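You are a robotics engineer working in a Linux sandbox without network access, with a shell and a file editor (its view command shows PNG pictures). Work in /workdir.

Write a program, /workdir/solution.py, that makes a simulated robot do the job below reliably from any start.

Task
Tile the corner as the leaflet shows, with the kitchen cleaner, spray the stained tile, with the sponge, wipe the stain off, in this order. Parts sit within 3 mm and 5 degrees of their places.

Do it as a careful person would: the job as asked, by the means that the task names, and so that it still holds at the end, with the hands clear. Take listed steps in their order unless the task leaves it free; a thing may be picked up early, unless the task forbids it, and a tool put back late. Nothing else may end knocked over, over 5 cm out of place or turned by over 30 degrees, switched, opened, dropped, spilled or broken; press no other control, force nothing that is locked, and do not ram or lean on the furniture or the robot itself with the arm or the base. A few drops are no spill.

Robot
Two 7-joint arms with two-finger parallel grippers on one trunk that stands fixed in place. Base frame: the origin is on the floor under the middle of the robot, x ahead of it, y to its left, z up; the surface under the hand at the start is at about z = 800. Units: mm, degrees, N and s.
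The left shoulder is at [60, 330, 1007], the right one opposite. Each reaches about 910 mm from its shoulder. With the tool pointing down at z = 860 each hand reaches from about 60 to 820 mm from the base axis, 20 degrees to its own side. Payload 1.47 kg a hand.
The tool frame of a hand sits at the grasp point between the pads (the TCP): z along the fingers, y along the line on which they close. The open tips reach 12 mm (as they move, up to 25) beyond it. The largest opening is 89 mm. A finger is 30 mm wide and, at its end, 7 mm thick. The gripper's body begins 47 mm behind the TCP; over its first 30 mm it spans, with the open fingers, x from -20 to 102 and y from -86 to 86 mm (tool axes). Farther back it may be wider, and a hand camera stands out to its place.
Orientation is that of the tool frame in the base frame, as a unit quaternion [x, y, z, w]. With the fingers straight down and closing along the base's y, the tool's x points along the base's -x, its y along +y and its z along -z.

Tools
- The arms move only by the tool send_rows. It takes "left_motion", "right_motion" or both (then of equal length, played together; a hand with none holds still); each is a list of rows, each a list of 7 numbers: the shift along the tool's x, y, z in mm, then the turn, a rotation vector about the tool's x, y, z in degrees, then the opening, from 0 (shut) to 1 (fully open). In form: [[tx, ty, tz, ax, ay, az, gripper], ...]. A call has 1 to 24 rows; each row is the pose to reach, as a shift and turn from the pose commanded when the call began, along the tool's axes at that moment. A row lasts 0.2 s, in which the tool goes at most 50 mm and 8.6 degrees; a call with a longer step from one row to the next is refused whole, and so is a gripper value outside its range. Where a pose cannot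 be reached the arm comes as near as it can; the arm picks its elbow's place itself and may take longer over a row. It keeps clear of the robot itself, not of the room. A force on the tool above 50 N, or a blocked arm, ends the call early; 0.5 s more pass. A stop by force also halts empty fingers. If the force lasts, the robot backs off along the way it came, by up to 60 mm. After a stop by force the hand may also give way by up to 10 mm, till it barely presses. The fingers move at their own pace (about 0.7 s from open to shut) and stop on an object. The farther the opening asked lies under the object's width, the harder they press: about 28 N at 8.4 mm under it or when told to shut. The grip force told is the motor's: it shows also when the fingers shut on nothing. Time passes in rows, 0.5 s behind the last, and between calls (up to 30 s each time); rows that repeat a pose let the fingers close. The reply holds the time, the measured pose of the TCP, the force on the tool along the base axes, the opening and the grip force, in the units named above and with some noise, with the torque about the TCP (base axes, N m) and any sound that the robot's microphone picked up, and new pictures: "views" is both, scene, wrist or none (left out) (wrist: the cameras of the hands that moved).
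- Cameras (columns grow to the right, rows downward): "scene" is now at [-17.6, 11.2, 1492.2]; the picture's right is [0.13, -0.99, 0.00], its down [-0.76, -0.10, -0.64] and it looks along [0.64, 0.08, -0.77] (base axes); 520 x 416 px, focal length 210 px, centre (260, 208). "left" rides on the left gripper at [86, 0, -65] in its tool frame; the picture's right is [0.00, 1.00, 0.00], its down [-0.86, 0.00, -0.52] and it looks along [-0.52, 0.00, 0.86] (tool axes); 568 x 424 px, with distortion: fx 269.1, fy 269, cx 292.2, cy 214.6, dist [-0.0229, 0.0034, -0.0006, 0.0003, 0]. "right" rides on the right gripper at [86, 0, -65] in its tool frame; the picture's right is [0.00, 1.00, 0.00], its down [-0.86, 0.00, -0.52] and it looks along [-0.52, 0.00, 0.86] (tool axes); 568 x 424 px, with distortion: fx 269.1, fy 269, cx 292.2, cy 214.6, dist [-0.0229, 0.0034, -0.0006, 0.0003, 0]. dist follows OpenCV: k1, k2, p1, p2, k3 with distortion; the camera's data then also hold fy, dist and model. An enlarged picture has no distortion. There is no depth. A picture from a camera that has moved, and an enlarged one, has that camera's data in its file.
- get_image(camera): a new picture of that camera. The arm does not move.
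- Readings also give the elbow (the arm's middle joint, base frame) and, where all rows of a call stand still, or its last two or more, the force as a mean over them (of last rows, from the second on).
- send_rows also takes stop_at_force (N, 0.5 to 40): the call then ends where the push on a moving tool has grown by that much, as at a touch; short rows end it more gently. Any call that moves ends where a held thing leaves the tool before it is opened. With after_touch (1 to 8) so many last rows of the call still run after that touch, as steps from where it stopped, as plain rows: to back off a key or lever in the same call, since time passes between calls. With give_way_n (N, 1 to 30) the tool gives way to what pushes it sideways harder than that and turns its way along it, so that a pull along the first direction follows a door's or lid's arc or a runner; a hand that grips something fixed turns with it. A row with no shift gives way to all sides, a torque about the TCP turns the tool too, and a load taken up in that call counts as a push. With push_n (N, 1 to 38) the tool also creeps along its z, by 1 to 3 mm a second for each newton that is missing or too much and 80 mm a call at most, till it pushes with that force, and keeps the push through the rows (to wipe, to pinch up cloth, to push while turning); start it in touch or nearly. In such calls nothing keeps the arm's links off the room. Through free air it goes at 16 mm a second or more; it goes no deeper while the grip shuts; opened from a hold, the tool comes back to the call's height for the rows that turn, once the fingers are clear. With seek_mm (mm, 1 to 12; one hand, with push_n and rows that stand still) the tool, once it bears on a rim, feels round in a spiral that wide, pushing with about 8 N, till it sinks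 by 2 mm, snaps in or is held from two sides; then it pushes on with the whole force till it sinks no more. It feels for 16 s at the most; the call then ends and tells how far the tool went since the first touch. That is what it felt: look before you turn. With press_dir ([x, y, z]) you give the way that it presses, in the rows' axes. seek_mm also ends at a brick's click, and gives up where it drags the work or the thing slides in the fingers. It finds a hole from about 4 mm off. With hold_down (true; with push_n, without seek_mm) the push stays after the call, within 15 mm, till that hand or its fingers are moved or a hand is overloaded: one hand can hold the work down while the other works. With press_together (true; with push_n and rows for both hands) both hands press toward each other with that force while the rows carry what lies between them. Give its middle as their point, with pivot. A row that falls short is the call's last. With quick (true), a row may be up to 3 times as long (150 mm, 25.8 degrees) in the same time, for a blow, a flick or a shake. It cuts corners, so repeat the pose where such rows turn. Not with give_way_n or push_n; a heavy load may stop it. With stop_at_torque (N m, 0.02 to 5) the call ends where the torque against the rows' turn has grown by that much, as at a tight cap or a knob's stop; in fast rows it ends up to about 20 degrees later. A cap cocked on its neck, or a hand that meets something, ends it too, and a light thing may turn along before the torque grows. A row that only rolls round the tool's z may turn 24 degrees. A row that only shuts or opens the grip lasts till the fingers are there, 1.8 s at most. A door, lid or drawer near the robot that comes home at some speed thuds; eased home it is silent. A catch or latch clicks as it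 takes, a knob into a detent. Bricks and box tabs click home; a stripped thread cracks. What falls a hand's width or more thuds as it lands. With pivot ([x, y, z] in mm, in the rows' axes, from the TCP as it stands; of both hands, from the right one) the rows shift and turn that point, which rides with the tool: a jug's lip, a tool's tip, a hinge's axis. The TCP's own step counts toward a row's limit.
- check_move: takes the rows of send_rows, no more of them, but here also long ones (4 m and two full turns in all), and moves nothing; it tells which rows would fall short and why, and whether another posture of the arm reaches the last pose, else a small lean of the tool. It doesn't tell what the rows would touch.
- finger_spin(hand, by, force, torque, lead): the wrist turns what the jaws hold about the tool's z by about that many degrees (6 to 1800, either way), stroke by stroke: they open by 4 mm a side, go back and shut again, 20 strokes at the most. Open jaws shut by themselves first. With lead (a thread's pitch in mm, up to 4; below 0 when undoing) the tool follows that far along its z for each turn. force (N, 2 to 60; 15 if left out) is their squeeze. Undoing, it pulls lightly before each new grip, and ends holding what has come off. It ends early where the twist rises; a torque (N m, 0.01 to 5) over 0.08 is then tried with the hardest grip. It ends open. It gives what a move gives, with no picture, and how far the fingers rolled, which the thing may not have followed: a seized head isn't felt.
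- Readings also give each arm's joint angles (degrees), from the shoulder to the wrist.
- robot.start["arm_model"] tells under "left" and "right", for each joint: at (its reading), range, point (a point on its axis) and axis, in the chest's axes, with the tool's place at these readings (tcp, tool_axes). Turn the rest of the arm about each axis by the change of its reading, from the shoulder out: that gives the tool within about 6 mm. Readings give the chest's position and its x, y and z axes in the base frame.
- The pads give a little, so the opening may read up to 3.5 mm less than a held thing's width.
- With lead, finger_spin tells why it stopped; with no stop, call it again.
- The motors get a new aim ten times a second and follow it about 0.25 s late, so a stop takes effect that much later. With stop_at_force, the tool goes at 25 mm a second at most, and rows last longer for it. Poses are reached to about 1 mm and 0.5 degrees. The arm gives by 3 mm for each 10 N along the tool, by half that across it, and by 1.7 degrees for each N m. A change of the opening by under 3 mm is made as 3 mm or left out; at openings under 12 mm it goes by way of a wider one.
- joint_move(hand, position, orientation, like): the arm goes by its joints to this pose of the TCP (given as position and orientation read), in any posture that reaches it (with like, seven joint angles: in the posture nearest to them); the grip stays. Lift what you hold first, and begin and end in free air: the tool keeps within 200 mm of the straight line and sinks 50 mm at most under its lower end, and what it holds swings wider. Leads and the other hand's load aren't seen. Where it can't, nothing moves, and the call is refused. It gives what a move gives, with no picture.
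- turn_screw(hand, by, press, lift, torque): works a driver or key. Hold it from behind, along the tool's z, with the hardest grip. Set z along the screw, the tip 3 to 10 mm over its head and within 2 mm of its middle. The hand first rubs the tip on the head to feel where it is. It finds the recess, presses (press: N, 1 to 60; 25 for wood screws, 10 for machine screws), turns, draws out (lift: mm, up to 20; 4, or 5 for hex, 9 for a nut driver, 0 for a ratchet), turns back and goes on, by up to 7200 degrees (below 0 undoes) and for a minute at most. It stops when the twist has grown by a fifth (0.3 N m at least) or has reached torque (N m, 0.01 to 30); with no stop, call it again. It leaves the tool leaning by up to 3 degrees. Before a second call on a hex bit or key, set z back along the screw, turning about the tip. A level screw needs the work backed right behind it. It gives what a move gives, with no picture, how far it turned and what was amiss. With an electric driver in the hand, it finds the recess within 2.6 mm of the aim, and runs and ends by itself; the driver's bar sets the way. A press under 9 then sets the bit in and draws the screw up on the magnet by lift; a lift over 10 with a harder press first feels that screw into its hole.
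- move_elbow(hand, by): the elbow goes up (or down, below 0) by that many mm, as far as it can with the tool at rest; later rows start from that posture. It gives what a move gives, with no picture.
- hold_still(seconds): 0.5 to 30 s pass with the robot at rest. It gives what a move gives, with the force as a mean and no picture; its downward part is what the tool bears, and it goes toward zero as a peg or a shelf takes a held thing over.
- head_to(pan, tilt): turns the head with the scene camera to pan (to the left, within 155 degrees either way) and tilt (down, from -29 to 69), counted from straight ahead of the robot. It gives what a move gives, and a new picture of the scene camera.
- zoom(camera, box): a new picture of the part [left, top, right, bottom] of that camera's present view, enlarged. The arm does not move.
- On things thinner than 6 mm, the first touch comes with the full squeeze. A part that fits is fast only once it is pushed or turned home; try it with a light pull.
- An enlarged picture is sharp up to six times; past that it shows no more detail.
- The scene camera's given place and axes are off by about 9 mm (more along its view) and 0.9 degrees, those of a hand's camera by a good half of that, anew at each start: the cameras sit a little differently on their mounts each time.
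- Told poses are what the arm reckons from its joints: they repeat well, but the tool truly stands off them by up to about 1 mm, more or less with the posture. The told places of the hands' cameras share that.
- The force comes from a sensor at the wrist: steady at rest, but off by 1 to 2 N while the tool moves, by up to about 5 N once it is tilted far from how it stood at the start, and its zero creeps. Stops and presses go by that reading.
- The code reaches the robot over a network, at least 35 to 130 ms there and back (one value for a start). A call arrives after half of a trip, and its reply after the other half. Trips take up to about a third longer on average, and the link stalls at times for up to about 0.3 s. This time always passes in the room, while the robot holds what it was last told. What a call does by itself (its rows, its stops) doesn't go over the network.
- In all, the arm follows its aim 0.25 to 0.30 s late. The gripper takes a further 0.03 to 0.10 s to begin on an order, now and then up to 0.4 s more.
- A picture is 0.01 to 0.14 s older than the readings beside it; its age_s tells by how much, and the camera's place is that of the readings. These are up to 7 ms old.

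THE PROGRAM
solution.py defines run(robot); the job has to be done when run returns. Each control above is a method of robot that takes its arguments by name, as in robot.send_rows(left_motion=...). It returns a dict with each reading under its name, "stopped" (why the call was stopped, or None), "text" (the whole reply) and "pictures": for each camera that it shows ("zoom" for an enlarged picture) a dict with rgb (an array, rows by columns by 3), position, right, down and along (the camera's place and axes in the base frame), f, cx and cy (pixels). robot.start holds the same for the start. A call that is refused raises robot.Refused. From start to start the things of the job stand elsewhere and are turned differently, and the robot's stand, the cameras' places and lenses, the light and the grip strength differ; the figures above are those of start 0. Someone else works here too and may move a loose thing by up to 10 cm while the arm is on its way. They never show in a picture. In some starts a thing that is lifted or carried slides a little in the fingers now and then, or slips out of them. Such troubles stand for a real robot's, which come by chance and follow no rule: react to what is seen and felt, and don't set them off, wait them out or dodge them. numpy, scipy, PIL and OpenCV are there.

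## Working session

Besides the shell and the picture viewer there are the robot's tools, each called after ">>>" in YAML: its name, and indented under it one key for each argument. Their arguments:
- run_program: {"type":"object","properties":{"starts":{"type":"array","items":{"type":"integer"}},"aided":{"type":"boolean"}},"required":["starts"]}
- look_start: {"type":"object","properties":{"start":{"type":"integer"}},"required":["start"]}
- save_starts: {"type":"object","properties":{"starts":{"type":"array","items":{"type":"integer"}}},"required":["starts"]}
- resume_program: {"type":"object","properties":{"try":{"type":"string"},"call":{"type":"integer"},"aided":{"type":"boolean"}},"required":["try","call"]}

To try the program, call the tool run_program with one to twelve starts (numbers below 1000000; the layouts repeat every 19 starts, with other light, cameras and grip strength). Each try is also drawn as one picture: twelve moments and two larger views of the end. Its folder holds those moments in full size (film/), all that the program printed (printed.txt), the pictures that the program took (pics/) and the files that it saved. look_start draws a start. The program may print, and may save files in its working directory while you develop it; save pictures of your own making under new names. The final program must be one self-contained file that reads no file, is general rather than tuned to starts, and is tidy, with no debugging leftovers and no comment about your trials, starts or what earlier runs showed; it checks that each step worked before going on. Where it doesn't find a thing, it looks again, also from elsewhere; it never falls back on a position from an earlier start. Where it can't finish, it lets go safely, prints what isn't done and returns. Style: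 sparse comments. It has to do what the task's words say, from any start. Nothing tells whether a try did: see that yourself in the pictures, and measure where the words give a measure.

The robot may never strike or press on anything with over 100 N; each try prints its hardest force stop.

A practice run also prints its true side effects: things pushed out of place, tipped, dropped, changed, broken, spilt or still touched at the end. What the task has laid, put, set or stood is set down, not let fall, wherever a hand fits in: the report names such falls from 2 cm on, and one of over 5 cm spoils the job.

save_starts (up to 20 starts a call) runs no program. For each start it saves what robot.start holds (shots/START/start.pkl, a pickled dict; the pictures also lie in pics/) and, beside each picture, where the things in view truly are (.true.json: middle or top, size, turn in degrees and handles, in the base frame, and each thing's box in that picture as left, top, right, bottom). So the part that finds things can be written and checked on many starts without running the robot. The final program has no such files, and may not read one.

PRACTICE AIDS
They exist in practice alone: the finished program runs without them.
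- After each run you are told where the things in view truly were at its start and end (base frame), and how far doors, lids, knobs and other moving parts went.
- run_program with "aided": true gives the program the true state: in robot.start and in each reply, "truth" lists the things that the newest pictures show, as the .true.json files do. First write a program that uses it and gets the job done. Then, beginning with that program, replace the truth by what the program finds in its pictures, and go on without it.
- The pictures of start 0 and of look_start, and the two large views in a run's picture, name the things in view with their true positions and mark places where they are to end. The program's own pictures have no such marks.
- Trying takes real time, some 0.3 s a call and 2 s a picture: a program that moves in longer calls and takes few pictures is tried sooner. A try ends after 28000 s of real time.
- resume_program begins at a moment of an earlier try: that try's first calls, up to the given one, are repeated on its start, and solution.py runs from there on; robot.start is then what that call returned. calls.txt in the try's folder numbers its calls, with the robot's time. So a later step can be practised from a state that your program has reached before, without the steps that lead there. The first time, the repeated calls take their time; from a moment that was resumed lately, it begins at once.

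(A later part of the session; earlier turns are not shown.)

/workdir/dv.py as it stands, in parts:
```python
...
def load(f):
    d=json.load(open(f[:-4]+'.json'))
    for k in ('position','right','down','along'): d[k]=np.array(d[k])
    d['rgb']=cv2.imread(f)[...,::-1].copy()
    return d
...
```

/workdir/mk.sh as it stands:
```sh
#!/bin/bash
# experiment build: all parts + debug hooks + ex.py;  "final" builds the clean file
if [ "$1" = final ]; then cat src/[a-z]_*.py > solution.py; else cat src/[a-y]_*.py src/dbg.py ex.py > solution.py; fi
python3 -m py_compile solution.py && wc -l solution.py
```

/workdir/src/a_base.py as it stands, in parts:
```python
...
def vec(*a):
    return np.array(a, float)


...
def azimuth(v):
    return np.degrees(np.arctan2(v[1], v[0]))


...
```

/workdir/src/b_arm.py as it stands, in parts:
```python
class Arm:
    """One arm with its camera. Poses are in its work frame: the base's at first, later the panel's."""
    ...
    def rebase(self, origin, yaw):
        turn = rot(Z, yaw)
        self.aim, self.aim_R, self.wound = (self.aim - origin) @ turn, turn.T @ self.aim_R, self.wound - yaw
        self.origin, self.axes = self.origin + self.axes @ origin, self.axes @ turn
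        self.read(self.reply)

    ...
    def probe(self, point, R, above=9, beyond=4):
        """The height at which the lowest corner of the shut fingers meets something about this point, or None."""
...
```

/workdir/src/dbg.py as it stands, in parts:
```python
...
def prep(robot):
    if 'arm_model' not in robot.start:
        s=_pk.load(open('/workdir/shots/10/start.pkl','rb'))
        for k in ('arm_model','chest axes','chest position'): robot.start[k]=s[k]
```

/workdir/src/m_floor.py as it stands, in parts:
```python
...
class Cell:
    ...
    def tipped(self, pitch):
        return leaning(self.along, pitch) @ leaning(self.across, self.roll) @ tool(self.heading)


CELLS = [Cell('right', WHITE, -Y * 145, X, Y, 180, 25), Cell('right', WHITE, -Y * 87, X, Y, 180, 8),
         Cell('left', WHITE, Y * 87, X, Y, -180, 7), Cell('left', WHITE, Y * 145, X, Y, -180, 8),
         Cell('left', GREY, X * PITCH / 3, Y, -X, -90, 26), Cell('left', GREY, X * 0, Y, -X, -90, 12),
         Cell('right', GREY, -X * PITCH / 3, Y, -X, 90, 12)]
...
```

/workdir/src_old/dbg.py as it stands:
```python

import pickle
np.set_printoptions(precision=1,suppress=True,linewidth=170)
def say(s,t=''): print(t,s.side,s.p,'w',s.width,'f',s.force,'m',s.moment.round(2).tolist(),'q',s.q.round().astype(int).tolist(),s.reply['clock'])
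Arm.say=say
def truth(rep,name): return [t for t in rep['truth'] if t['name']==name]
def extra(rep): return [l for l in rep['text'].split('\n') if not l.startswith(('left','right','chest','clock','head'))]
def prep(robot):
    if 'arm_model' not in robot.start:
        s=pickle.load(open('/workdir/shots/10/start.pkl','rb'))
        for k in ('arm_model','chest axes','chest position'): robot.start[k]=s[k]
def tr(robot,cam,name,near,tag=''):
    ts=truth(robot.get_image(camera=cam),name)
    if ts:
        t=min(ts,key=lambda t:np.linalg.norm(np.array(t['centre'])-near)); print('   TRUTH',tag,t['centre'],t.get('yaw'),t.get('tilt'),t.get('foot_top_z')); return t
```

```bash
cd /workdir && cat runs/031_start32/printed.txt | head -150; ls runs/031_start32 runs/031_start32/pics | head -80
```

```text
q[-14,-34,-7,108,-4,106,-111] t9.1
 spot_panel (0.13 [408. -34. 835.] 0)
  spot_panel (0.12 [408. -30. 835.] 0)
 register True left [391.5 -42.4 877.9] 0.66 [  5.8  -9.1 -31.1  -0.1   0.7  -0.4] q[17,-42,26,152,10,39,16] t23.9
  spot_panel (0.08 [371.5 -24.4 877.9] 0)
 register False right [0. 0. 0.] 0.00 [0. 0. 0. 0. 0. 0.] q[18,-25,20,122,8,81,-146] t32.6
 spot_panel (0.19 [398. -32. 835.] 0)
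  spot_panel (0.18 [400. -30. 835.] 0)
 register True right [400.3 -34.4 836.3] -0.18 [-0.7 -1.1  2.5  0.4 -0.4 -0.2] q[2,-52,32,163,33,38,-12] t50.0
   loose_tiles (([-141.6 -302.    -5.5] 89.81) ([-141.9 -155.7   -6.2] 90.02))
   loose_tiles (([-141.5 -301.9   -6.1] 89.93))
   probe -7.19 for [-141.5 -301.9   -6.1]
  pick_tile [-142.3 -302.2    4.5] w 55.2 q[16,-63,-28,181,-30,58,-72] t67.1
    feel True -0.3    feel True 0.9    feel True 1.3  lay_tile q[56,4,-21,124,-16,72,-138] t86.2
   probe 20.62 for [ -40.  -161.5   10. ]
   probe 17.02 for [  40.  -128.5   10. ]
   probe None for [ -40.  -128.5   10. ]
   probe 17.22 for [  40.  -161.5   10. ]
  seat_tile False
   loose_tiles ()
   loose_tiles (([-141.8 -155.7   -5.7] 89.87))
   loose_tiles (([-141.7 -154.9   -6.3] 89.89))
   probe -7.16 for [-141.7 -154.9   -6.3]
  pick_tile [-142.2 -155.9    4.5] w 54.8 q[31,-36,5,171,4,45,-58] t132.6
    feel True -5.7    feel False 2.7    feel False 4.3  lay_tile q[44,4,-8,123,-17,74,-137] t152.1
   probe 18.82 for [ -40.  -161.5   10. ]
   probe 19.72 for [  40.  -128.5   10. ]
   probe 17.22 for [ -40.  -128.5   10. ]
   probe 19.92 for [  40.  -161.5   10. ]
   probe 17.52 for [   5.8 -148.9   18.9]
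    feel True 0.1   probe 17.12 for [ -40.  -161.5   10. ]
   probe 18.52 for [  40.  -128.5   10. ]
   probe 17.02 for [ -40.  -128.5   10. ]
   probe 19.72 for [  40.  -161.5   10. ]
   probe 17.72 for [   6.4 -147.8   18.1]
    feel True 0.0   probe 17.42 for [ -40.  -161.5   10. ]
   probe 18.92 for [  40.  -128.5   10. ]
   probe 17.22 for [ -40.  -128.5   10. ]
   probe 19.52 for [  40.  -161.5   10. ]
   probe 17.42 for [   6.7 -147.1   18.3]
    feel True 0.0   probe 14.62 for [ -40.  -161.5   10. ]
   probe 19.12 for [  40.  -128.5   10. ]
   probe 17.02 for [ -40.  -128.5   10. ]
   probe 20.12 for [  40.  -161.5   10. ]
   probe 17.52 for [   6.9 -143.7   17.7]
    feel True -0.1  seat_tile False
   loose_tiles (([ -53.  -133.    18.5] -2.34) ([  30.1 -118.4    5.2] 90.92))
   loose_tiles (([ -53.  -132.8   19. ] -2.28))
    probe RAISED Trouble('the right arm was stopped in row 4 (right hand): the force on the tool passed its limit at 50 N (the readings are from after the stop); the commanded pose is now the measured one') [ -54.5 -132.8   61.6] q [35, -22, -5, 151, -3, 52, -145] 304.5
   pick_tile RAISED Trouble('the right arm was stopped in row 4 (right hand): the force on the tool passed its limit at 50 N (the readings are from after the stop); the commanded pose is now the measured one') [ -54.5 -132.8   61.6] q [35, -22, -5, 151, -3, 52, -145] 304.5
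  tile_floor RAISED Trouble('the right arm was stopped in row 4 (right hand): the force on the tool passed its limit at 50 N (the readings are from after the stop); the commanded pose is now the measured one') [ -54.5 -132.8   61.6] q [35, -22, -5, 151, -3, 52, -145] 304.5
Traceback (most recent call last):
  File "solution.py", line 785, in run
    (L if cell.hand=='right' else R).park(); tile_floor(A[cell.hand],cell)
                                             ~~~~~~~~~~^^^^^^^^^^^^^^^^^^^
  File "solution.py", line 754, in g
    try: r=f(*a,**k)
           ~^^^^^^^^
  File "solution.py", line 723, in tile_floor
    lay_tile(arm, cell, pick_tile(arm, cell.size, near))
                        ~~~~~~~~~^^^^^^^^^^^^^^^^^^^^^^
  File "solution.py", line 754, in g
    try: r=f(*a,**k)
           ~^^^^^^^^
  File "solution.py", line 662, in pick_tile
    top = arm.probe(p, R, beyond=7)
  File "solution.py", line 754, in g
    try: r=f(*a,**k)
           ~^^^^^^^^
  File "solution.py", line 193, in probe
    self.go(point - corner + Z * above, R, 0, step=20)
    ~~~~~~~^^^^^^^^^^^^^^^^^^^^^^^^^^^^^^^^^^^^^^^^^^^
  File "solution.py", line 154, in go
    return self.follow([(vec(*p), self.aim_R if R is None else R)], opening, **options)
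           ~~~~~~~~~~~^^^^^^^^^^^^^^^^^^^^^^^^^^^^^^^^^^^^^^^^^^^^^^^^^^^^^^^^^^^^^^^^^
  File "solution.py", line 148, in follow
    raise Trouble(f'the {self.side} arm was {stopped}')
<run_path>.Trouble: the right arm was stopped in row 4 (right hand): the force on the tool passed its limit at 50 N (the readings are from after the stop); the commanded pose is now the measured one
runs/031_start32:
calls.txt
film
film.png
log.pkl
pics
printed.txt
solution.py

runs/031_start32/pics:
000_left.json
000_left.png
000_right.json
000_right.png
000_scene.json
000_scene.png
006_left.json
006_left.png
009_left.json
009_left.png
011_left.json
011_left.png
013_left.json
013_left.png
016_left.json
016_left.png
018_left.json
018_left.png
020_left.json
020_left.png
026_right.json
026_right.png
029_right.json
029_right.png
032_right.json
032_right.png
034_right.json
034_right.png
036_right.json
036_right.png
039_right.json
039_right.png
041_right.json
041_right.png
043_right.json
043_right.png
046_right.json
046_right.png
049_right.json
049_right.png
095_right.json
095_right.png
097_right.json
097_right.png
100_right.json
100_right.png
240_right.json
240_right.png
243_right.json
243_right.png
```

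```bash
cd /workdir && cat src/c_eye.py src/d_panel.py src/e_faces.py
```

```text
class View:
    """A picture from a hand's camera. Colours are log brightness, red over blue, and green over both."""

    def __init__(self, arm, picture):
        self.arm, self.picture = arm, picture
        self.p, self.R = arm.p, arm.R
        self.told = arm.local(picture['position'])
        self.told_axes = arm.axes.T @ vec(picture['right'], picture['down'], picture['along']).T
        r, g, b = np.log(cv2.GaussianBlur(picture['rgb'].astype('f4'), (0, 0), 0.7) + 6).transpose(2, 0, 1)
        self.colours = np.dstack([(r + g + b) / 3, r - b, g - (r + b) / 2])
        self.free = np.zeros(r.shape, 'u1')
        self.free[3:-3, 3:-3] = 1
        w, z = arm.width / 2, tip(arm.width)
        outline = [(w - 3, z + 3), (w + 12, z + 3), (w + 24, z - 45), (w + 45, z - 62), (w - 22, z - 70), (w - 4, z - 48)]
        for side in (1, -1):
            finger = vec(*[(x, side * y, z) for x in (-17, 17) for y, z in outline])
            uv = self.project(self.p + finger @ self.R.T).clip(-3000, 3000)
            cv2.fillPoly(self.free, [uv[:6].astype('i4')], 0)
            cv2.fillPoly(self.free, [uv[6:].astype('i4')], 0)
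            for i in range(6):
                cv2.fillConvexPoly(self.free, uv[[i, (i + 1) % 6, (i + 1) % 6 + 6, i + 6]].astype('i4'), 0)

    @property
    def eye(self):
        return self.told + self.R @ self.arm.mount[:3]

    def project(self, points):
        pic = self.picture
        q = (points - self.eye) @ (self.R @ turned(self.arm.mount[3:]) @ self.R.T @ self.told_axes)
        x, y = (np.clip(q[..., i] / np.maximum(q[..., 2], 0.1), -3, 3) for i in (0, 1))
        k1, k2, p1, p2, k3 = pic.get('dist', np.zeros(5))
        r = np.minimum(x * x + y * y, 2.5)
        u = x * k + 2 * p1 * x * y + p2 * (r + 2 * x * x)
        v = y * k + 2 * p2 * x * y + p1 * (r + 2 * y * y)
        return np.stack([pic['f'] * u + pic['cx'], pic.get('fy', pic['f']) * v + pic['cy']], -1) - 0.5

    def pixels(self, uv):
        """Colours at a table of picture positions; NaN where the fingers or the border are in the way."""
        uv = uv.astype('f4')
        colours = cv2.remap(self.colours, uv, None, cv2.INTER_LINEAR)
        colours[cv2.remap(self.free, uv, None, cv2.INTER_NEAREST) == 0] = np.nan
        return colours

    def sample(self, points):
        return self.pixels(self.project(points))

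    def profiles(self, points, along, outward, offsets):
        """Colours across lines through these points, with the points' pixels and the lines' normals."""
        uv = self.project(points)
        t = unit(self.project(points + along) - uv + 1e-9)
        n = t[:, ::-1] * (1, -1)
        n *= np.sign(((self.project(points + outward) - uv) * n).sum(1))[:, None]
        across = uv[:, None] + offsets[..., None] * n[:, None]
        return np.mean([self.pixels(across + k * t[:, None]) for k in (-3, -1.5, 0, 1.5, 3)], 0), uv, n

    def scale(self, points):
        return self.picture['f'] / np.maximum((points - self.eye) @ self.told_axes[:, 2], 1)


def grid(centre, yaw, half, step):
    """Level points round a centre; the first index runs along that yaw."""
    a, b = (np.arange(-(h // step), h // step + 1) * step for h in half)
    return centre + a[:, None, None] * level(yaw) + b[:, None] * level(yaw + 90)


def peaks(score, offsets):
    """Where each row is highest, between its samples, and how high."""
    score = np.nan_to_num(score, nan=-9)
    rows, k = np.arange(len(score)), score.argmax(1).clip(1, score.shape[1] - 2)
    a, b, c = (score[rows, k + i] for i in (-1, 0, 1))
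    at = offsets[rows, k] + np.clip((a - c) / (2 * (a - 2 * b + c) - 1e-9), -1, 1) * (offsets[:, 1] - offsets[:, 0])
    return at, np.where((b >= a) & (b >= c) & (np.minimum(a, c) > -9), b, 0)


def blocked(points, eye, boxes):
    """Which points lie behind one of these upright boxes, each given as its low and high corner."""
    ray = (eye - points)[:, None, None] + 1e-9
    t = (boxes - points[:, None, None]) / ray
    enter, leave = t.min(2).max(-1), t.max(2).min(-1)
    return ((enter < leave) & (leave > 0) & (enter < 1)).any(1)


# The panel's frame: origin in the middle of its floor, x toward the back wall.
PITCH, RIB, BACK, SIDE, WALL_TOP = 116, 5, 69.2, -185, 101
WALLS = vec([(BACK - 2, SIDE - 14, -20), (BACK + 14, 188, WALL_TOP + 2)], [(-72, SIDE - 14, -20), (BACK, SIDE + 2, WALL_TOP + 2)])
RIBS = PITCH * vec(*[[(-.5, y, 0), (.5, y, 0)] for y in (-1, -.5, .5, 1, 1.5)],
                   *[[(x, -.5, 0), (x, .5, 0)] for x in (-1 / 6, 1 / 6)], [(-.5, -1.5, 0), (-.5, 1.5, 0)]) + Z * RIB / 3


def rib_points(spacing):
    points, along = [], []
    for a, b in RIBS:
        length = np.linalg.norm(b - a)
        for s in np.arange(6, length - 5, spacing):
            points.append(a + (b - a) * s / length)
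            along.append(unit(b - a))
    return vec(*points), vec(*along)


def spot_panel(view, centre, half):
    """Searches the view for the pattern of the dark ribs: how well it matches, its middle and its yaw."""
    points, along = rib_points(4)
    best = -1, None, None
    for yaw in range(-16, 17, 2):
        table = grid(centre, yaw, half, 2)
        light, score = view.sample(table)[..., 0], 0
        for i in (0, 1):
            lines = np.nan_to_num(np.minimum(np.roll(light, 3, i), np.roll(light, -3, i)) - light, nan=0.02).clip(0, 0.15)
            pattern = np.zeros((61, 177), 'f4')
            pattern[tuple(np.round(points[along[:, i] == 0, :2] / 2 + (30, 88)).astype(int).T)] = 1
            score = score + cv2.filter2D(cv2.GaussianBlur(lines, (0, 0), 1), -1, pattern / pattern.sum() - 1 / pattern.size)
        at = np.unravel_index(score.argmax(), score.shape)
        if score[at] > best[0]:
            best = score[at], table[at], yaw
    return best


def fit_panel(arm, views, origin, yaw, reaches):
    """Fits the panel's pose and the error of the camera's mount to the ribs; also tells the share of them found."""
    points, along = rib_points(7)
    across = np.cross(Z, along)
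    state = np.r_[origin, yaw, arm.mount]
    for reach in reaches:
        origin, turn, seen = state[:3], rot(Z, state[3]), []
        for view in views:
            placed = origin + points @ turn.T
            scale = view.scale(placed)
            offsets = np.linspace(-1, 1, 41) * np.maximum(reach * scale, 2)[:, None]
            line = placed, along @ turn.T, across @ turn.T
            _, uv, n = view.profiles(*line, offsets)
            half = sum(abs(((view.project(placed + d) - uv) * n).sum(1)) for d in (across @ turn.T, Z * RIB / 2))[:, None]
            light = np.exp([view.profiles(*line, offsets + d)[0][..., 0] for d in (-half - 1, -half + 1, half - 1, half + 1)])
            at, height = peaks((light[0] - light[1] - light[2] + light[3]) / np.fmax.reduce(light, (0, 2))[:, None], offsets)
            ok = (height > 0.12) & ~blocked(points, (view.eye - origin) @ turn, WALLS)
            seen.append((view, points[ok], (uv + at[:, None] * n)[ok], n[ok] / scale[ok, None]))

        def misfit(s):
            arm.mount = s[4:]
            edges = [((view.project(s[:3] + p @ rot(Z, s[3]).T) - uv) * n).sum(1) for view, p, uv, n in seen]
            return np.concatenate([*edges, s[4:7] / 8, s[7:]])

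        fit = optimize.least_squares(misfit, state, loss='soft_l1', f_scale=max(reach / 8, 0.25))
        state = fit.x
    arm.mount = state[4:]
    return state[:3], state[3], (abs(fit.fun[:-6]) < 0.7).sum() / len(views) / len(points)


def register(arm, origin, yaw):
    """Looks at the empty panel from several sides and, if it is there, makes it the arm's work frame."""
    views, share = [], 0
    for heading, pitch, distance, side in ((180, 90, 300, 40), (180, 75, 240, 130), (165, 75, 240, -70),
                                           (90, 90, 240, -10), (90, 65, 240, 80), (20, 60, 240, 110)):
        arm.go(*gaze(origin + level(yaw + 90) * side * arm.sign, tool(yaw - heading * arm.sign, pitch), distance), 89)
        views.append(arm.look())
        if len(views) == 1:
            _, origin, yaw = spot_panel(views[0], origin, (120, 240))
        origin, yaw, share = fit_panel(arm, views, origin, yaw, (12, 6, 3))
        if share < 0.4:
            arm.mount = np.zeros(6)
            return False
    origin, yaw, _ = fit_panel(arm, views, origin, yaw, (2, 1.5))
    arm.neutral = np.nanmedian(views[0].sample(grid(origin, yaw, (50, 160), 4)), (0, 1))
    arm.rebase(origin, yaw)
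    return True


def find_panel(arm, first=None):
    if first and register(arm, *first):
        return
    for x, y in ((400, 100), (400, -80), (400, 220), (520, 60), (300, 60)):
        arm.hop((x, y, 1150), tool(-170 * arm.sign, 85), 89, 1150)
        score, origin, yaw = spot_panel(arm.look(), vec(x + 50, y, 835), (300, 450))
        if score > 0.05 and register(arm, origin, yaw):
            return
    raise Trouble('the corner panel was not found')


WEIGHTS = vec(1, 1.6, 1.6).astype('f4')


def rectangles(view, size, centre, half, yaws, wanted, step=1.5):
    """Level rectangles of this size with four clear edges and the wanted colour, best first, as (score, middle, yaw)."""
    def mean(image, a, b):
        return cv2.blur(image, (int(b / step) // 2 * 2 + 1, int(a / step) // 2 * 2 + 1))

    found, gap = [], 2
    for yaw in yaws:
        c, s = abs(level(yaw)[:2])
        table = grid(centre, yaw, (c * half[0] + s * half[1] + size[0] / 2 + 9, s * half[0] + c * half[1] + size[1] / 2 + 9), step)
        colours = view.sample(table)
        seen = np.isfinite(colours[..., :1]).astype('f4')
        colours = np.nan_to_num(colours)
        edges = []
        for i in (0, 1):
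            both = np.roll(seen, gap, i) * np.roll(seen, -gap, i)
            jump = (np.roll(colours, gap, i) - np.roll(colours, -gap, i)) * both * WEIGHTS
            box = (0, size[1] * 0.7) if i == 0 else (size[0] * 0.85, 0)
            share = mean(both, *box)
            strength = np.linalg.norm(mean(jump, *box), axis=2) / np.maximum(share, 0.5)
            strength = np.maximum(strength, 0.15 * (share < 0.3))
            edges += [np.roll(strength, round(k * size[i] / 2 / step), i) for k in (-1, 1)]
        inner = size[0] - 8, size[1] - 6
        share = mean(seen, *inner)[..., None]
        inside = mean(colours, *inner) / np.maximum(share, 0.1)
        spread = mean(colours[..., 1:] ** 2, *inner) / np.maximum(share, 0.1) - inside[..., 1:] ** 2
        score = np.sqrt(np.tanh(np.array(edges) / 0.6).prod(0)) ** 0.5 * np.exp(-spread.sum(2) / 0.02)
        score *= (share[..., 0] > 0.85) & wanted(inside - view.arm.neutral) & (abs(table - centre)[..., :2] <= half).all(2)
        for at in zip(*np.nonzero((score > 0.15) & (score == ndimage.maximum_filter(score, 9)))):
            found.append((score[at], table[at], yaw))
    best = []
    for item in sorted(found, key=lambda item: -item[0]):
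        if all((abs((item[1] - p) @ rot(Z, yaw))[:2] > vec(*size) * 0.6 + 5).any() for _, p, yaw in best):
            best.append(item)
    return best


def fit_face(views, size, middle, R, give, sides=4):
    """Fits a rectangle's pose to its edges; `give` is how freely it may shift along its normal and turn about its axes.

    Returns the pose and the share of each edge that was found where the pose has it."""
    points, outward, number = [], [], []
    for i, (d, length, width) in enumerate([(X, *size), (-X, *size), (Y, *size[::-1]), (-Y, *size[::-1])][:sides]):
        for s in np.linspace(-1, 1, 14 if width > 60 else 8) * (width / 2 - 5):
            points.append(d * length / 2 + np.cross(Z, d) * s)
            outward.append(d)
            number.append(i)
    points, outward, number = vec(*points), vec(*outward), np.array(number)
    state = np.zeros(6)
    for reach in (5, 3, 2):
        turn, seen, visible = R @ turned(state[3:]), [], []
        placed = middle + R @ state[:3] + points @ turn.T
        for view in views:
            scale = view.scale(placed)
            offsets = np.linspace(-1, 1, 33) * (reach * scale + 1)[:, None]
            (first, uv, n), (inner, *_), (outer, *_) = (
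                view.profiles(placed, np.cross(Z, outward) @ turn.T, outward @ turn.T, offsets + d) for d in (-2.5, -0.9, 0.9))
            passed = np.fmax.accumulate(np.linalg.norm((first - first[:, :1]) * WEIGHTS, axis=2), 1)
            at, height = peaks(np.linalg.norm((outer - inner) * WEIGHTS, axis=2) * np.exp(-(passed / 0.25) ** 2), offsets)
            clear = np.isfinite(outer[:, 16, 0]) & ~blocked(placed, view.eye, WALLS)
            ok = clear & (height > 0.05)
            seen.append((view, points[ok], (uv + at[:, None] * n)[ok], n[ok] / scale[ok, None], number[ok]))
            visible.append(number[clear])

        def misfit(s):
            edges = [((view.project(middle + R @ s[:3] + p @ (R @ turned(s[3:])).T) - uv) * n).sum(1) for view, p, uv, n, _ in seen]
            return np.concatenate([*edges, s / (30, 30, *give)])

        fit = optimize.least_squares(misfit, state, loss='cauchy', f_scale=max(reach / 5, 0.4))
        state = fit.x
    good = np.concatenate([item[4] for item in seen])[abs(fit.fun[:-6]) < 0.8]
    share = np.bincount(good, minlength=sides) / np.maximum(np.bincount(np.concatenate(visible), minlength=sides), 4)
    return middle + R @ state[:3], R @ turned(state[3:]), share


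def glazed(colour):
    return (abs(colour[..., 1]) < 0.22) & (abs(colour[..., 2]) < 0.15)
```

```bash
cd /workdir && cat src/f_things.py src/m_floor.py src/dbg.py ex.py
```

```text
def spot_standing(view, centre, half):
    """The middle and axes of the glaze of the nearest skirting tile that faces the view, or None."""
    table = grid(centre, 0, half, 1.5)

    def colour(offsets):
        colours = view.sample(table.reshape(-1, 1, 3) + offsets)
        count = np.isfinite(colours).sum(1)
        return (np.nansum(colours, 1) / np.where(count > 3, count, np.nan)).reshape(table.shape)

    down, along = -Z * np.linspace(10, 85, 10)[:, None], Y * np.linspace(-48, 48, 10)[:, None]
    sides = [np.linalg.norm((colour(down + s * Y * 54) - colour(down + s * Y * 59)) * WEIGHTS, axis=2) for s in (1, -1)]
    top = colour(along + X * 4.5)
    edges = [np.linalg.norm((top - colour(along + d)) * WEIGHTS, axis=2) for d in (X * 13, -Z * 7)]
    score = np.nan_to_num(np.tanh(np.array(sides + edges) / 0.3).prod(0) ** 0.25) * glazed(top - view.arm.neutral)
    good = (score > max(0.35, 0.7 * score.max())) & (score == ndimage.maximum_filter(score, 15))
    for p in table[good]:
        middle, R, share = fit_face([view], (113, 85), p - Z * 42.5, vec(-Y, Z, -X).T, (10, 0.1, 10, 0.1), sides=3)
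        if share.min() > 0.4 and share.mean() > 0.65:
            return middle - R[:, 1] * 10, R
    return None


def stain(view, middle, R):
    """How many square mm of the face of a skirting tile are speckled dark."""
    a, b = np.meshgrid(np.arange(-50, 50.0), np.arange(-32, 42.0))
    colours = view.sample(middle + a[..., None] * R[:, 0] + b[..., None] * R[:, 1])
    light = np.nan_to_num(colours[..., 0], nan=np.nanmedian(colours[..., 0]))
    return int((cv2.morphologyEx(light, cv2.MORPH_BLACKHAT, np.ones((9, 9))) > 0.1).sum())


def orange(colour):
    return np.clip((colour[..., 1] - 0.55) / 0.4, 0, 1) * np.clip((colour[..., 1] / 2 - colour[..., 2] - 0.25) / 0.15, 0, 1)


def green(colour):
    return (colour[..., 2] > 0.2) & (colour[..., 2] - colour[..., 1] / 2 > 0.2)


def patches(view, wanted, centre, half):
    """Patches of a colour on the level plane through that centre: their points, 2 mm apart, and whether they are seen whole."""
    table = grid(centre, 0, half, 2)
    colours = view.sample(table) - view.arm.neutral
    unseen = ndimage.binary_dilation(np.isnan(colours[..., 0]), border_value=1)
    labels, count = ndimage.label(wanted(colours) > 0.4)
    return [(table[labels == i], not unseen[labels == i].any())
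            for i in np.nonzero(np.bincount(labels.ravel()) > 6)[0] if i]


def spot_sponge(view, centre, half):
    """The middle and yaw of the sponge's green top, or None."""
    for points, whole in patches(view, green, centre, half):
        middle, (a, b), yaw = cv2.minAreaRect(points[:, :2].astype('f4'))
        if whole and 78 < max(a, b) < 104 and 50 < min(a, b) < 72 and 4 * len(points) > 0.88 * a * b:
            return vec(*middle, centre[2]), yaw + 90 * (a < b)
    return None


def prism(width, *outline):
    return vec(*[(x, y, z) for x, z in outline for y in (-width / 2, width / 2)])


def drum(*rings):
    return vec(*[level(a) * r + Z * z for a in range(0, 360, 30) for r, z in rings])


# The cleaner's neck, collar, trigger, nozzle and head, from the middle of its foot, and which of them are orange.
CLEANER = [(drum((12.7, 185), (12.7, 208)), 0), (drum((15.5, 208), (15.5, 226), (11, 240)), 1),
           (prism(10, (36, 243), (45, 243), (45, 201), (41, 201)), 1),
           (prism(13, (43, 251), (43, 265), (58, 251), (58, 265)), 1),
           (prism(25, (-41, 229), (-29, 262), (-20, 269), (43.5, 270), (43.5, 245)), 0)]


def likeness(views, foot, heading):
    """How well a cleaner standing there, its nozzle to that heading, explains the orange in the views (0 to 1)."""
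    R, common, total = rot(Z, heading), 0, 50
    for view in views:
        order = (0, 1, 2, 3, 4) if (view.eye - foot) @ R[:, 0] < 43 else (0, 1, 2, 4, 3)
        outlines = [view.project(foot + CLEANER[i][0] @ R.T) for i in order]
        low, high = (np.vstack(outlines).min(0).astype(int) - 6).clip(0), (np.vstack(outlines).max(0).astype(int) + 7).clip(0)
        window = slice(low[1], high[1]), slice(low[0], high[0])
        free = view.free[window]
        if not free.size:
            total += 200
            continue
        seen = orange(view.colours[window] - view.arm.neutral) * free
        drawn = np.zeros((free.shape[0] * 3, free.shape[1] * 3, 2), 'u1')
        for uv, i in zip(outlines, order):
            cv2.fillConvexPoly(drawn, cv2.convexHull(((uv - low) * 48 + 16).astype('i4')), (255 * CLEANER[i][1], 255), shift=4)
        paint, body = cv2.resize(drawn, free.shape[::-1], interpolation=cv2.INTER_AREA).transpose(2, 0, 1) / 255
        common += 2 * (paint * seen).sum()
        total += (paint ** 2 * free + seen ** 2 * np.maximum(body, 0.5 * cv2.dilate(body, np.ones((9, 9))))).sum()
    return common / total


def spot_cleaner(views, centre, half):
    """The foot and nozzle heading of the cleaner, tried round every small orange patch, or None."""
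    guesses = []
    for view in views:
        for points, _ in patches(view, orange, centre + Z * 260, vec(*half) + 60):
            if len(points) < 250:
                tries = [np.r_[points.mean(0) - Z * 260 - level(h) * r, h] for h in range(0, 360, 8) for r in (50, 56)]
                guesses += sorted(((likeness(views, t[:3], t[3]), t) for t in tries), key=lambda guess: -guess[0])[:3]
    fits = [optimize.minimize(lambda s: 1e-3 * (s[2] - centre[2]) ** 2 - likeness(views, s[:3], s[3]), t, method='Nelder-Mead',
                              options={'initial_simplex': t + 4 * np.eye(5, 4, -1), 'xatol': 0.2, 'fatol': 0.002})
            for _, t in sorted(guesses, key=lambda guess: -guess[0])[:10]]
    best = min(fits, key=lambda fit: fit.fun, default=None)
    if best is None or best.fun > -0.68:
        return None
    return best.x[:3], wrap(best.x[3])


WHITE, GREY = (113, 55), (113, 35.7)
TILE, SUPPLY, DEPTH = 10, -6, 9.5


@dataclass
class Cell:
    """A floor cell. Its tile is fed, tipped by `roll`, into the corner that lies toward `along` and `across`."""
    hand: str
    size: tuple
    middle: np.ndarray
    along: np.ndarray
    across: np.ndarray
    heading: float
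    roll: float

    def tipped(self, pitch):
        return leaning(self.along, pitch) @ leaning(self.across, self.roll) @ tool(self.heading)


CELLS = [Cell('right', WHITE, -Y * 145, X, Y, 180, 25), Cell('right', WHITE, -Y * 87, X, Y, 180, 8),
         Cell('left', WHITE, Y * 87, X, Y, -180, 7), Cell('left', WHITE, Y * 145, X, Y, -180, 8),
         Cell('left', GREY, X * PITCH / 3, Y, -X, -90, 26), Cell('left', GREY, X * 0, Y, -X, -90, 12),
         Cell('right', GREY, -X * PITCH / 3, Y, -X, 90, 12)]


def in_a_cell(p, yaw):
    return any(np.linalg.norm((p - cell.middle)[:2]) < 16 and abs(wrap(yaw - azimuth(cell.along), 180)) < 13 for cell in CELLS)


def loose_tiles(view, size, centre, half, step):
    """Tiles of this size that lie outside the cells, as (middle of the top, yaw), the clearest first."""
    found = sorted(((*item, kind) for kind in (WHITE, GREY)
                    for item in rectangles(view, kind, centre, half, range(0, 180, 6), glazed, step)), key=lambda item: -item[0])
    tiles = []
    for i, (score, p, yaw, kind) in enumerate(found):
        rival = any(np.linalg.norm(p - other[1]) < 30 for other in found[:i])
        if kind == size and score > 0.45 and not rival and not in_a_cell(p, yaw):
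            p, R, share = fit_face([view], size, p, rot(Z, yaw), (10, 0.1, 0.1, 30))
            if share.mean() > 0.6 and -25 < p[2] < 30:
                tiles.append((p, azimuth(R[:, 0])))
    return tiles


def tile_guesses(arm, size, near):
    """Where tiles of this size seem to lie: near where one was lost, else over the board, the arm's own end first."""
    if near is not None:
        arm.hop(*gaze(vec(*near[:2], SUPPLY), tool(-90 * arm.sign, 70), 270), 89)
        yield from loose_tiles(arm.look(), size, vec(*near[:2], TILE), (110, 110), 1.5)
    for x, y, heading in ((-70, 210, 90), (-90, 0, 120), (-50, 260, 30), (-90, -100, 90)):
        centre = vec(x, y * arm.sign, SUPPLY)
        arm.hop(*gaze(centre, tool(-heading * arm.sign, 62), 340), 89)
        tiles = loose_tiles(arm.look(), size, centre, (170, 230), 2)
        yield from sorted(tiles, key=lambda tile: -tile[0][1] * arm.sign)


def tile_hold(arm, p, yaw):
    """The hand's axes for a tile: the way round that suits the wrist, and leaning away from the rack."""
    middle = azimuth(p - arm.local(arm.shoulder)) - 65 * arm.sign
    return leaning(-X, 4 * (p[1] < SIDE - 50)) @ tool(middle + wrap(yaw - middle, 180))


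def sight_tile(arm, size, p, yaw):
    """Hovers over a supposed tile till it lies right under the hand; None if there is none."""
    for _ in range(4):
        arm.hop(p + Z * 112, tile_hold(arm, p, yaw), size[1] + 16)
        view = arm.look()
        tiles = loose_tiles(view, size, p, (100, 100), 1.5)
        if not tiles:
            return None
        old, (p, yaw) = p, min(tiles, key=lambda tile: np.linalg.norm(tile[0] - p))
        if np.linalg.norm((p - old)[:2]) < 15:
            return view, p, yaw
    return None


def pick_tile(arm, size, near):
    """Takes a tile by its long sides; returns where the middle of its top is in the tool's axes."""
    for guess in tile_guesses(arm, size, near):
        sighting = sight_tile(arm, size, *guess)
        if sighting is None:
            continue
        view, p, yaw = sighting
        R = tile_hold(arm, p, yaw)
        top = arm.probe(p, R, beyond=7)
        if top is None or abs(top - p[2]) > 7:
            continue
        p, face, _ = fit_face([view], size, vec(*p[:2], top - 0.4), rot(Z, yaw), (0.01, 0.1, 0.1, 30))
        R, hold = tile_hold(arm, p, azimuth(face[:, 0])), Z * (tip(size[1]) - DEPTH)
        arm.go(p - R @ (hold + Z * (DEPTH + 5)), R, size[1] + 6)
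        if arm.touch(p - R @ hold, force=8, step=3):
            arm.shift(Z * 30)
            continue
        if abs(arm.grip(0) - size[1]) < 3.5:
            return hold
        arm.grip(size[1] + 8)
    raise Trouble('no floor tile for the next cell could be taken')


def lay_tile(arm, cell, hold):
    """Dips a corner of the tile into its cell, feels for the two ribs there and lets it down."""
    (length, width), u, v = cell.size, cell.along, cell.across
    flat, R = tool(cell.heading), cell.tipped(5.5)
    corner = hold + flat.T @ (u * length / 2 + v * width / 2 - Z * TILE)
    p = cell.middle + u * (length / 2 - 3) + v * (width / 2 - 2 - 3.5 * np.tan(np.radians(cell.roll))) + Z * 1.5 - R @ corner
    clear = v * 60 * (cell.roll > 15)
    start, held = arm.aim, arm.aim_R
    arm.follow([(start - held[:, 2] * 25, held), (vec(*(start - held[:, 2] * 80)[:2], 80), held),
                (vec(min(start[0], -30), max(start[1], -120), 80), held), (vec(*(p + clear)[:2], 80), flat),
                (p + clear * 0.3 + Z * 24, R), (p + Z * 14, R)], step=35)
    arm.go(p + Z * 9, step=5)
    if arm.feel(-Z, 9, 1, force=3):
        arm.shift(Z * 0.4)
    arm.feel(u, 3.5, force=3, step=0.6)
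    arm.feel(v, 2.5, 4, force=3, step=0.6)
    arm.grip(width + 4)
    arm.shift(-arm.R[:, 2] * 25, step=10)


def seat_tile(arm, cell):
    """Feels whether the tile lies flat in its cell, and drags it off a rib that it rests on."""
    R = cell.tipped(-5)
    u, v = cell.along * 40, cell.across * cell.size[1] * 0.3
    for _ in range(4):
        heights = [arm.probe(cell.middle + Z * TILE + d, R) for d in (-u - v, u + v)]
        if None in heights:
            return False
        if max(heights) < TILE + 2:
            return True
        heights += [arm.probe(cell.middle + Z * TILE + d, R) for d in (-u + v, u - v)]
        if None in heights or max(heights) > TILE + 13:
            return False
        a, b, c, d = heights
        downhill = unit(cell.along * (a - b + c - d) / 0.7 + cell.across * (a - b - c + d) / 0.6 + 0.3 * (cell.along + cell.across))
        arm.probe(cell.middle + Z * np.mean(heights) - downhill * 7, R, above=4)
        arm.feel(-Z, 4)
        arm.shift(downhill * 14, step=1.5, push_n=6, press_dir=(arm.aim_R.T @ -Z).tolist())
        arm.shift(Z * 12, step=10)
    return False


def tile_floor(arm, cell):
    near = None
    for _ in range(5):
        try:
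            lay_tile(arm, cell, pick_tile(arm, cell.size, near))
        except Slipped:
            near = arm.p
            continue
        seated = seat_tile(arm, cell)
        arm.go(arm.aim - arm.aim_R[:, 2] * 90, step=30)
        if seated:
            return
        near = cell.middle
    raise Trouble('a floor tile would not go into its cell')


import pickle as _pk, time as _tm
np.set_printoptions(precision=1,suppress=True,linewidth=190)
LOG=[]; TRUTH=[[]]
def _look(self):
    rep=self.robot.get_image(camera=self.side); TRUTH[0]=rep.get('truth') or []
    LOG.append(dict(side=self.side,pic=rep['pictures'][self.side],p=self.p,R=self.R,width=self.width,origin=self.origin,axes=self.axes,mount=self.mount,neutral=self.neutral,truth=rep.get('truth'),tag=TAG[-1],clock=self.reply['clock']))
    return View(self,rep['pictures'][self.side])
Arm.look=_look
TAG=['']
def _fmt(r):
    if isinstance(r,(tuple,list)): return '('+' '.join(_fmt(x) for x in r)+')'
    if isinstance(r,np.ndarray): return str(r) if r.ndim==1 else 'R'
    if isinstance(r,(float,np.floating)): return f'{r:.2f}'
    return str(r) if isinstance(r,(int,bool,str,np.bool_,type(None))) else type(r).__name__
def _trace(name,owner=None,show=None):
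    f=getattr(owner,name) if owner else globals().get(name)
    if f is None: return
    def g(*a,**k):
        TAG.append(name)
        try: r=f(*a,**k)
        except Exception as e:
            A=a[0]; print(' '*len(TAG)+name,'RAISED',repr(e),*([A.p,'q',np.round(A.reply[A.side+'_joint angles']).astype(int).tolist(),A.reply['clock']] if isinstance(A,Arm) else [])); raise
        finally: TAG.pop()
        print(' '*len(TAG)+name,show(r,*a,**k) if show else _fmt(r)); return r
    setattr(owner,name,g) if owner else globals().__setitem__(name,g)
def tr(A,name,near):
    ts=[t for t in A.robot.get_image(camera=A.side).get('truth') or [] if name in t['name']]
    if ts:
        t=min(ts,key=lambda t:np.linalg.norm(A.local(t['centre'])-near)); return f"TRUE {A.local(t['centre'])-near} {t.get('yaw')} {t.get('tilt')} {t.get('foot_top_z')}"
def qs(A): return 'q'+str(np.round(A.reply[A.side+'_joint angles']).astype(int).tolist()).replace(' ','')+f" t{A.reply['clock']}"
_feel=Arm.feel
def _f(self,way,expected,*a,**k):
    s=self.aim; r=_feel(self,way,expected,*a,**k)
    if TAG[-1]!='probe': print(' '*len(TAG)+f' feel {bool(r)} {(self.p-s)@way-expected:.1f}',end='')
    return r
Arm.feel=_f
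_trace('probe',Arm,lambda r,A,p,*a,**k:f'{_fmt(r)} for {p}')
_trace('register',None,lambda r,A,*a:f'{r} {A.side} {A.origin} {azimuth(A.axes[:,0]):.2f} {A.mount} {qs(A)}')
_trace('spot_panel'); _trace('loose_tiles'); _trace('pick_tile',None,lambda r,A,*a:f'{A.p} w {A.width} {qs(A)}')
_trace('lay_tile',None,lambda r,A,*a:qs(A)); _trace('seat_tile'); _trace('tile_floor',None,lambda r,A,c:f'{c.middle} ======')
for _n in 'spot_standing stain spot_sponge spot_cleaner'.split(): _trace(_n)
def prep(robot):
    if 'arm_model' not in robot.start:
        s=_pk.load(open('/workdir/shots/10/start.pkl','rb'))
        for k in ('arm_model','chest axes','chest position'): robot.start[k]=s[k]
def run(robot):
  try:
    R=Arm(robot,'right'); L=Arm(robot,'left'); A=dict(left=L,right=R)
    R.park(); print(qs(R)); find_panel(L); L.park(); find_panel(R,(L.origin,azimuth(L.axes[:,0])))
    for cell in CELLS:
        (L if cell.hand=='right' else R).park(); tile_floor(A[cell.hand],cell)
  finally:
    _pk.dump(LOG,open('log.pkl','wb'))
```

View /workdir/runs/031_start32/film.png

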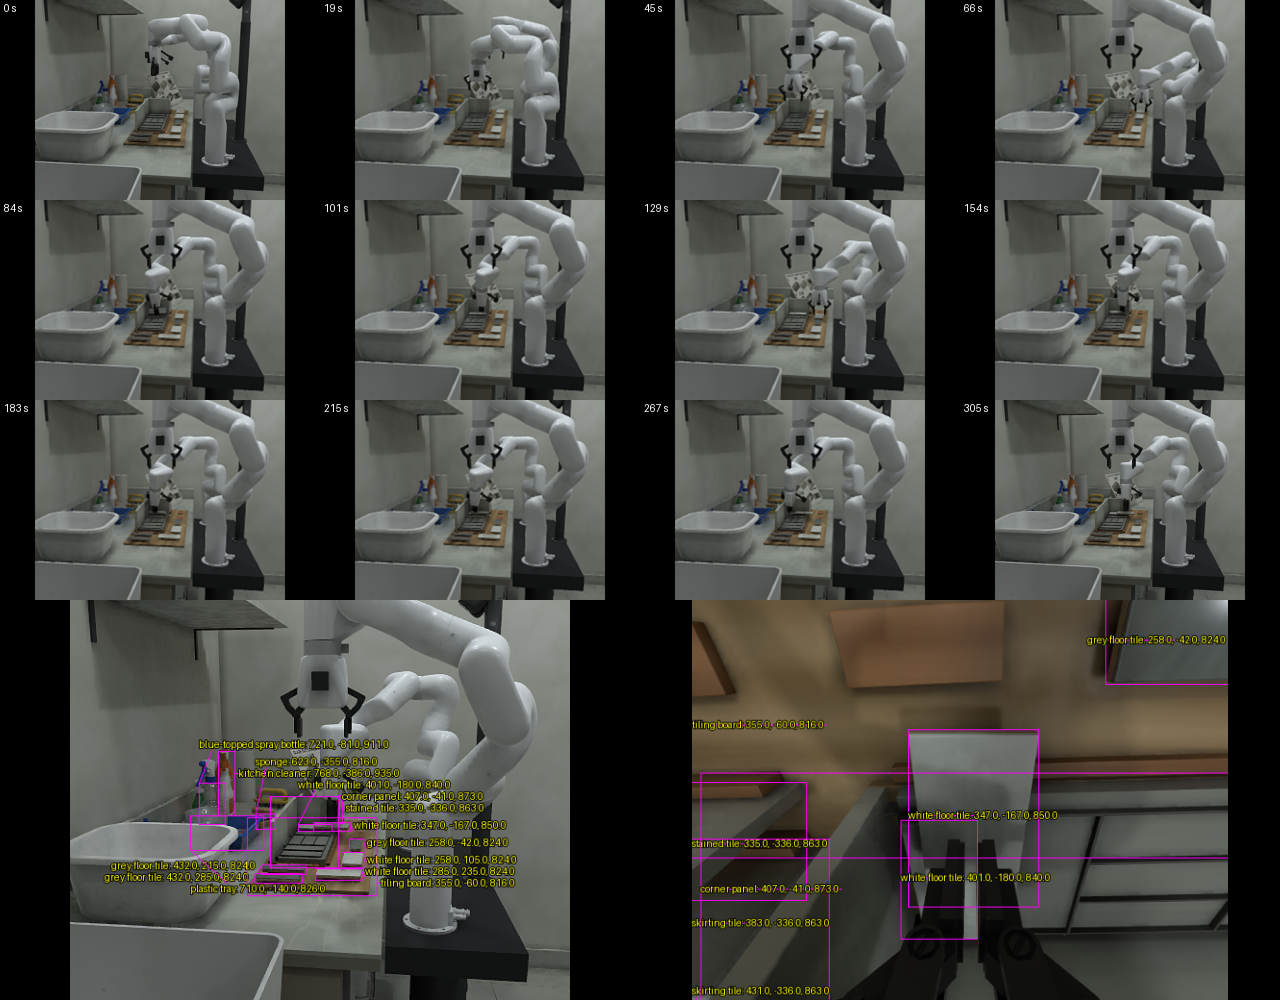

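```bash
cd /workdir && sed -n 58,96p runs/031_start32/calls.txt | cut -c1-260; ls runs/031_start32/film; cat mont.py
```

```text
58 88.9 s send_rows
59 90.4 s send_rows
60 91.7 s send_rows
61 92.5 s send_rows
62 94.2 s send_rows
63 95.7 s send_rows
64 96.9 s send_rows
65 98.2 s send_rows
66 99.1 s send_rows
67 100.6 s send_rows
68 103.8 s send_rows
69 105.5 s send_rows
70 106.9 s send_rows
71 107.9 s send_rows
72 109.3 s send_rows
73 110.1 s send_rows
74 111.5 s send_rows
75 112.4 s send_rows
76 116.2 s send_rows
77 116.3 s get_image
78 118.6 s send_rows
79 118.7 s get_image
80 121.2 s send_rows
81 122.3 s send_rows
82 122.4 s get_image
83 124.4 s send_rows
84 127.6 s send_rows
85 128.5 s send_rows
86 129.3 s send_rows
87 131.0 s send_rows
88 132.6 s send_rows
89 137.6 s send_rows
90 138.5 s send_rows
91 140.4 s send_rows
92 141.8 s send_rows
93 142.9 s send_rows
94 143.8 s send_rows
95 146.6 s send_rows
96 149.5 s send_rows
00_0s.png
01_19s.png
02_45s.png
03_66s.png
04_84s.png
05_101s.png
06_129s.png
07_154s.png
08_183s.png
09_215s.png
10_267s.png
11_305s.png
import sys,cv2,numpy as np,glob
# usage: mont.py out cols scale flip files...
out,cols,sc,flip=sys.argv[1],int(sys.argv[2]),float(sys.argv[3]),int(sys.argv[4])
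ims=[]
for f in sys.argv[5:]:
    im=cv2.imread(f)
    if flip and 'scene' not in f and 'film' not in f: im=im[::-1,::-1].copy()
    g=min(2.0,max(1,200/np.percentile(im,97)))
    im=np.clip(im*g,0,255).astype('uint8')
    c=np.zeros((430,570,3),'uint8'); s=min(570/im.shape[1],430/im.shape[0],1)
    if s<1: im=cv2.resize(im,None,fx=s,fy=s,interpolation=cv2.INTER_AREA)
    c[:im.shape[0],:im.shape[1]]=im[:430,:570]
    c=cv2.resize(c,None,fx=sc,fy=sc,interpolation=cv2.INTER_CUBIC if sc>1 else cv2.INTER_AREA)
    cv2.putText(c,f.split('/')[-1][:-4],(4,14),0,0.5,(0,255,255),1)
    ims.append(c)
while len(ims)%cols: ims.append(ims[0]*0)
cv2.imwrite(out,np.vstack([np.hstack(ims[i:i+cols]) for i in range(0,len(ims),cols)]))
```

View /workdir/runs/031_start32/pics/095_right.png

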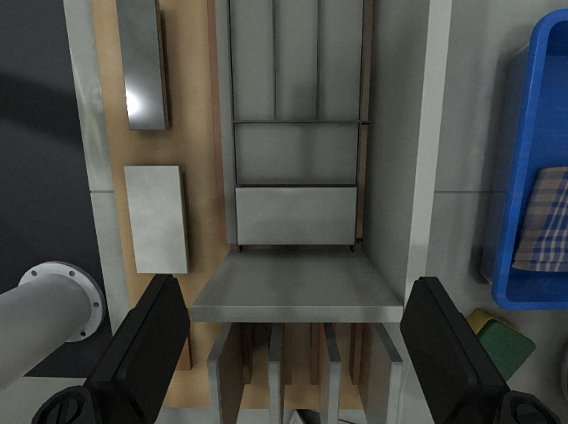

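```bash
cd /workdir && sed -n 44,58p runs/031_start32/calls.txt && cat >> src/dbg.py <<'EOF'
VERB=[0]
_follow=Arm.follow
def _fo(self,way,*a,**k):
    r=_follow(self,way,*a,**k)
    if VERB[0]: print('      .',r,self.p,'F',self.force,'w',self.width,'M',self.reply[self.side+'_moment'])
    return r
Arm.follow=_fo
def revive(robot,side,folder,wound=None):
    """An arm in the frame that it had in that run."""
    prep(robot); A=Arm(robot,side)
    e=[e for e in _pk.load(open(f'/workdir/runs/{folder}/log.pkl','rb')) if e['side']==side and e['origin'].any()][-1]
    A.rebase(e['origin'],azimuth(e['axes'][:,0])); A.mount=e['mount']; A.neutral=e['neutral']
    return A
EOF
cat > ex.py <<'EOF'
def run(robot):
    R=revive(robot,'right','031_start32'); VERB[0]=1
    print(R.p,R.wound); c=CELLS[0]
    for pitch,d in ((5.5,(0,0,0)),(5.5,(-45,0,0)),(5.5,(0,20,0)),(-5,(-40,16.5,0)),(-5,(40,16.5,0))):
        R.probe(c.middle+Z*10+vec(*d),c.tipped(pitch))
EOF
./mk.sh
```

```text
44 63.0 s send_rows
45 63.9 s send_rows
46 65.5 s send_rows
47 67.1 s send_rows
48 72.6 s send_rows
49 73.6 s send_rows
50 74.5 s send_rows
51 77.4 s send_rows
52 78.2 s send_rows
53 80.9 s send_rows
54 83.7 s send_rows
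55 85.0 s send_rows
56 86.2 s send_rows
57 87.6 s send_rows
58 88.9 s send_rows
797 solution.py
```

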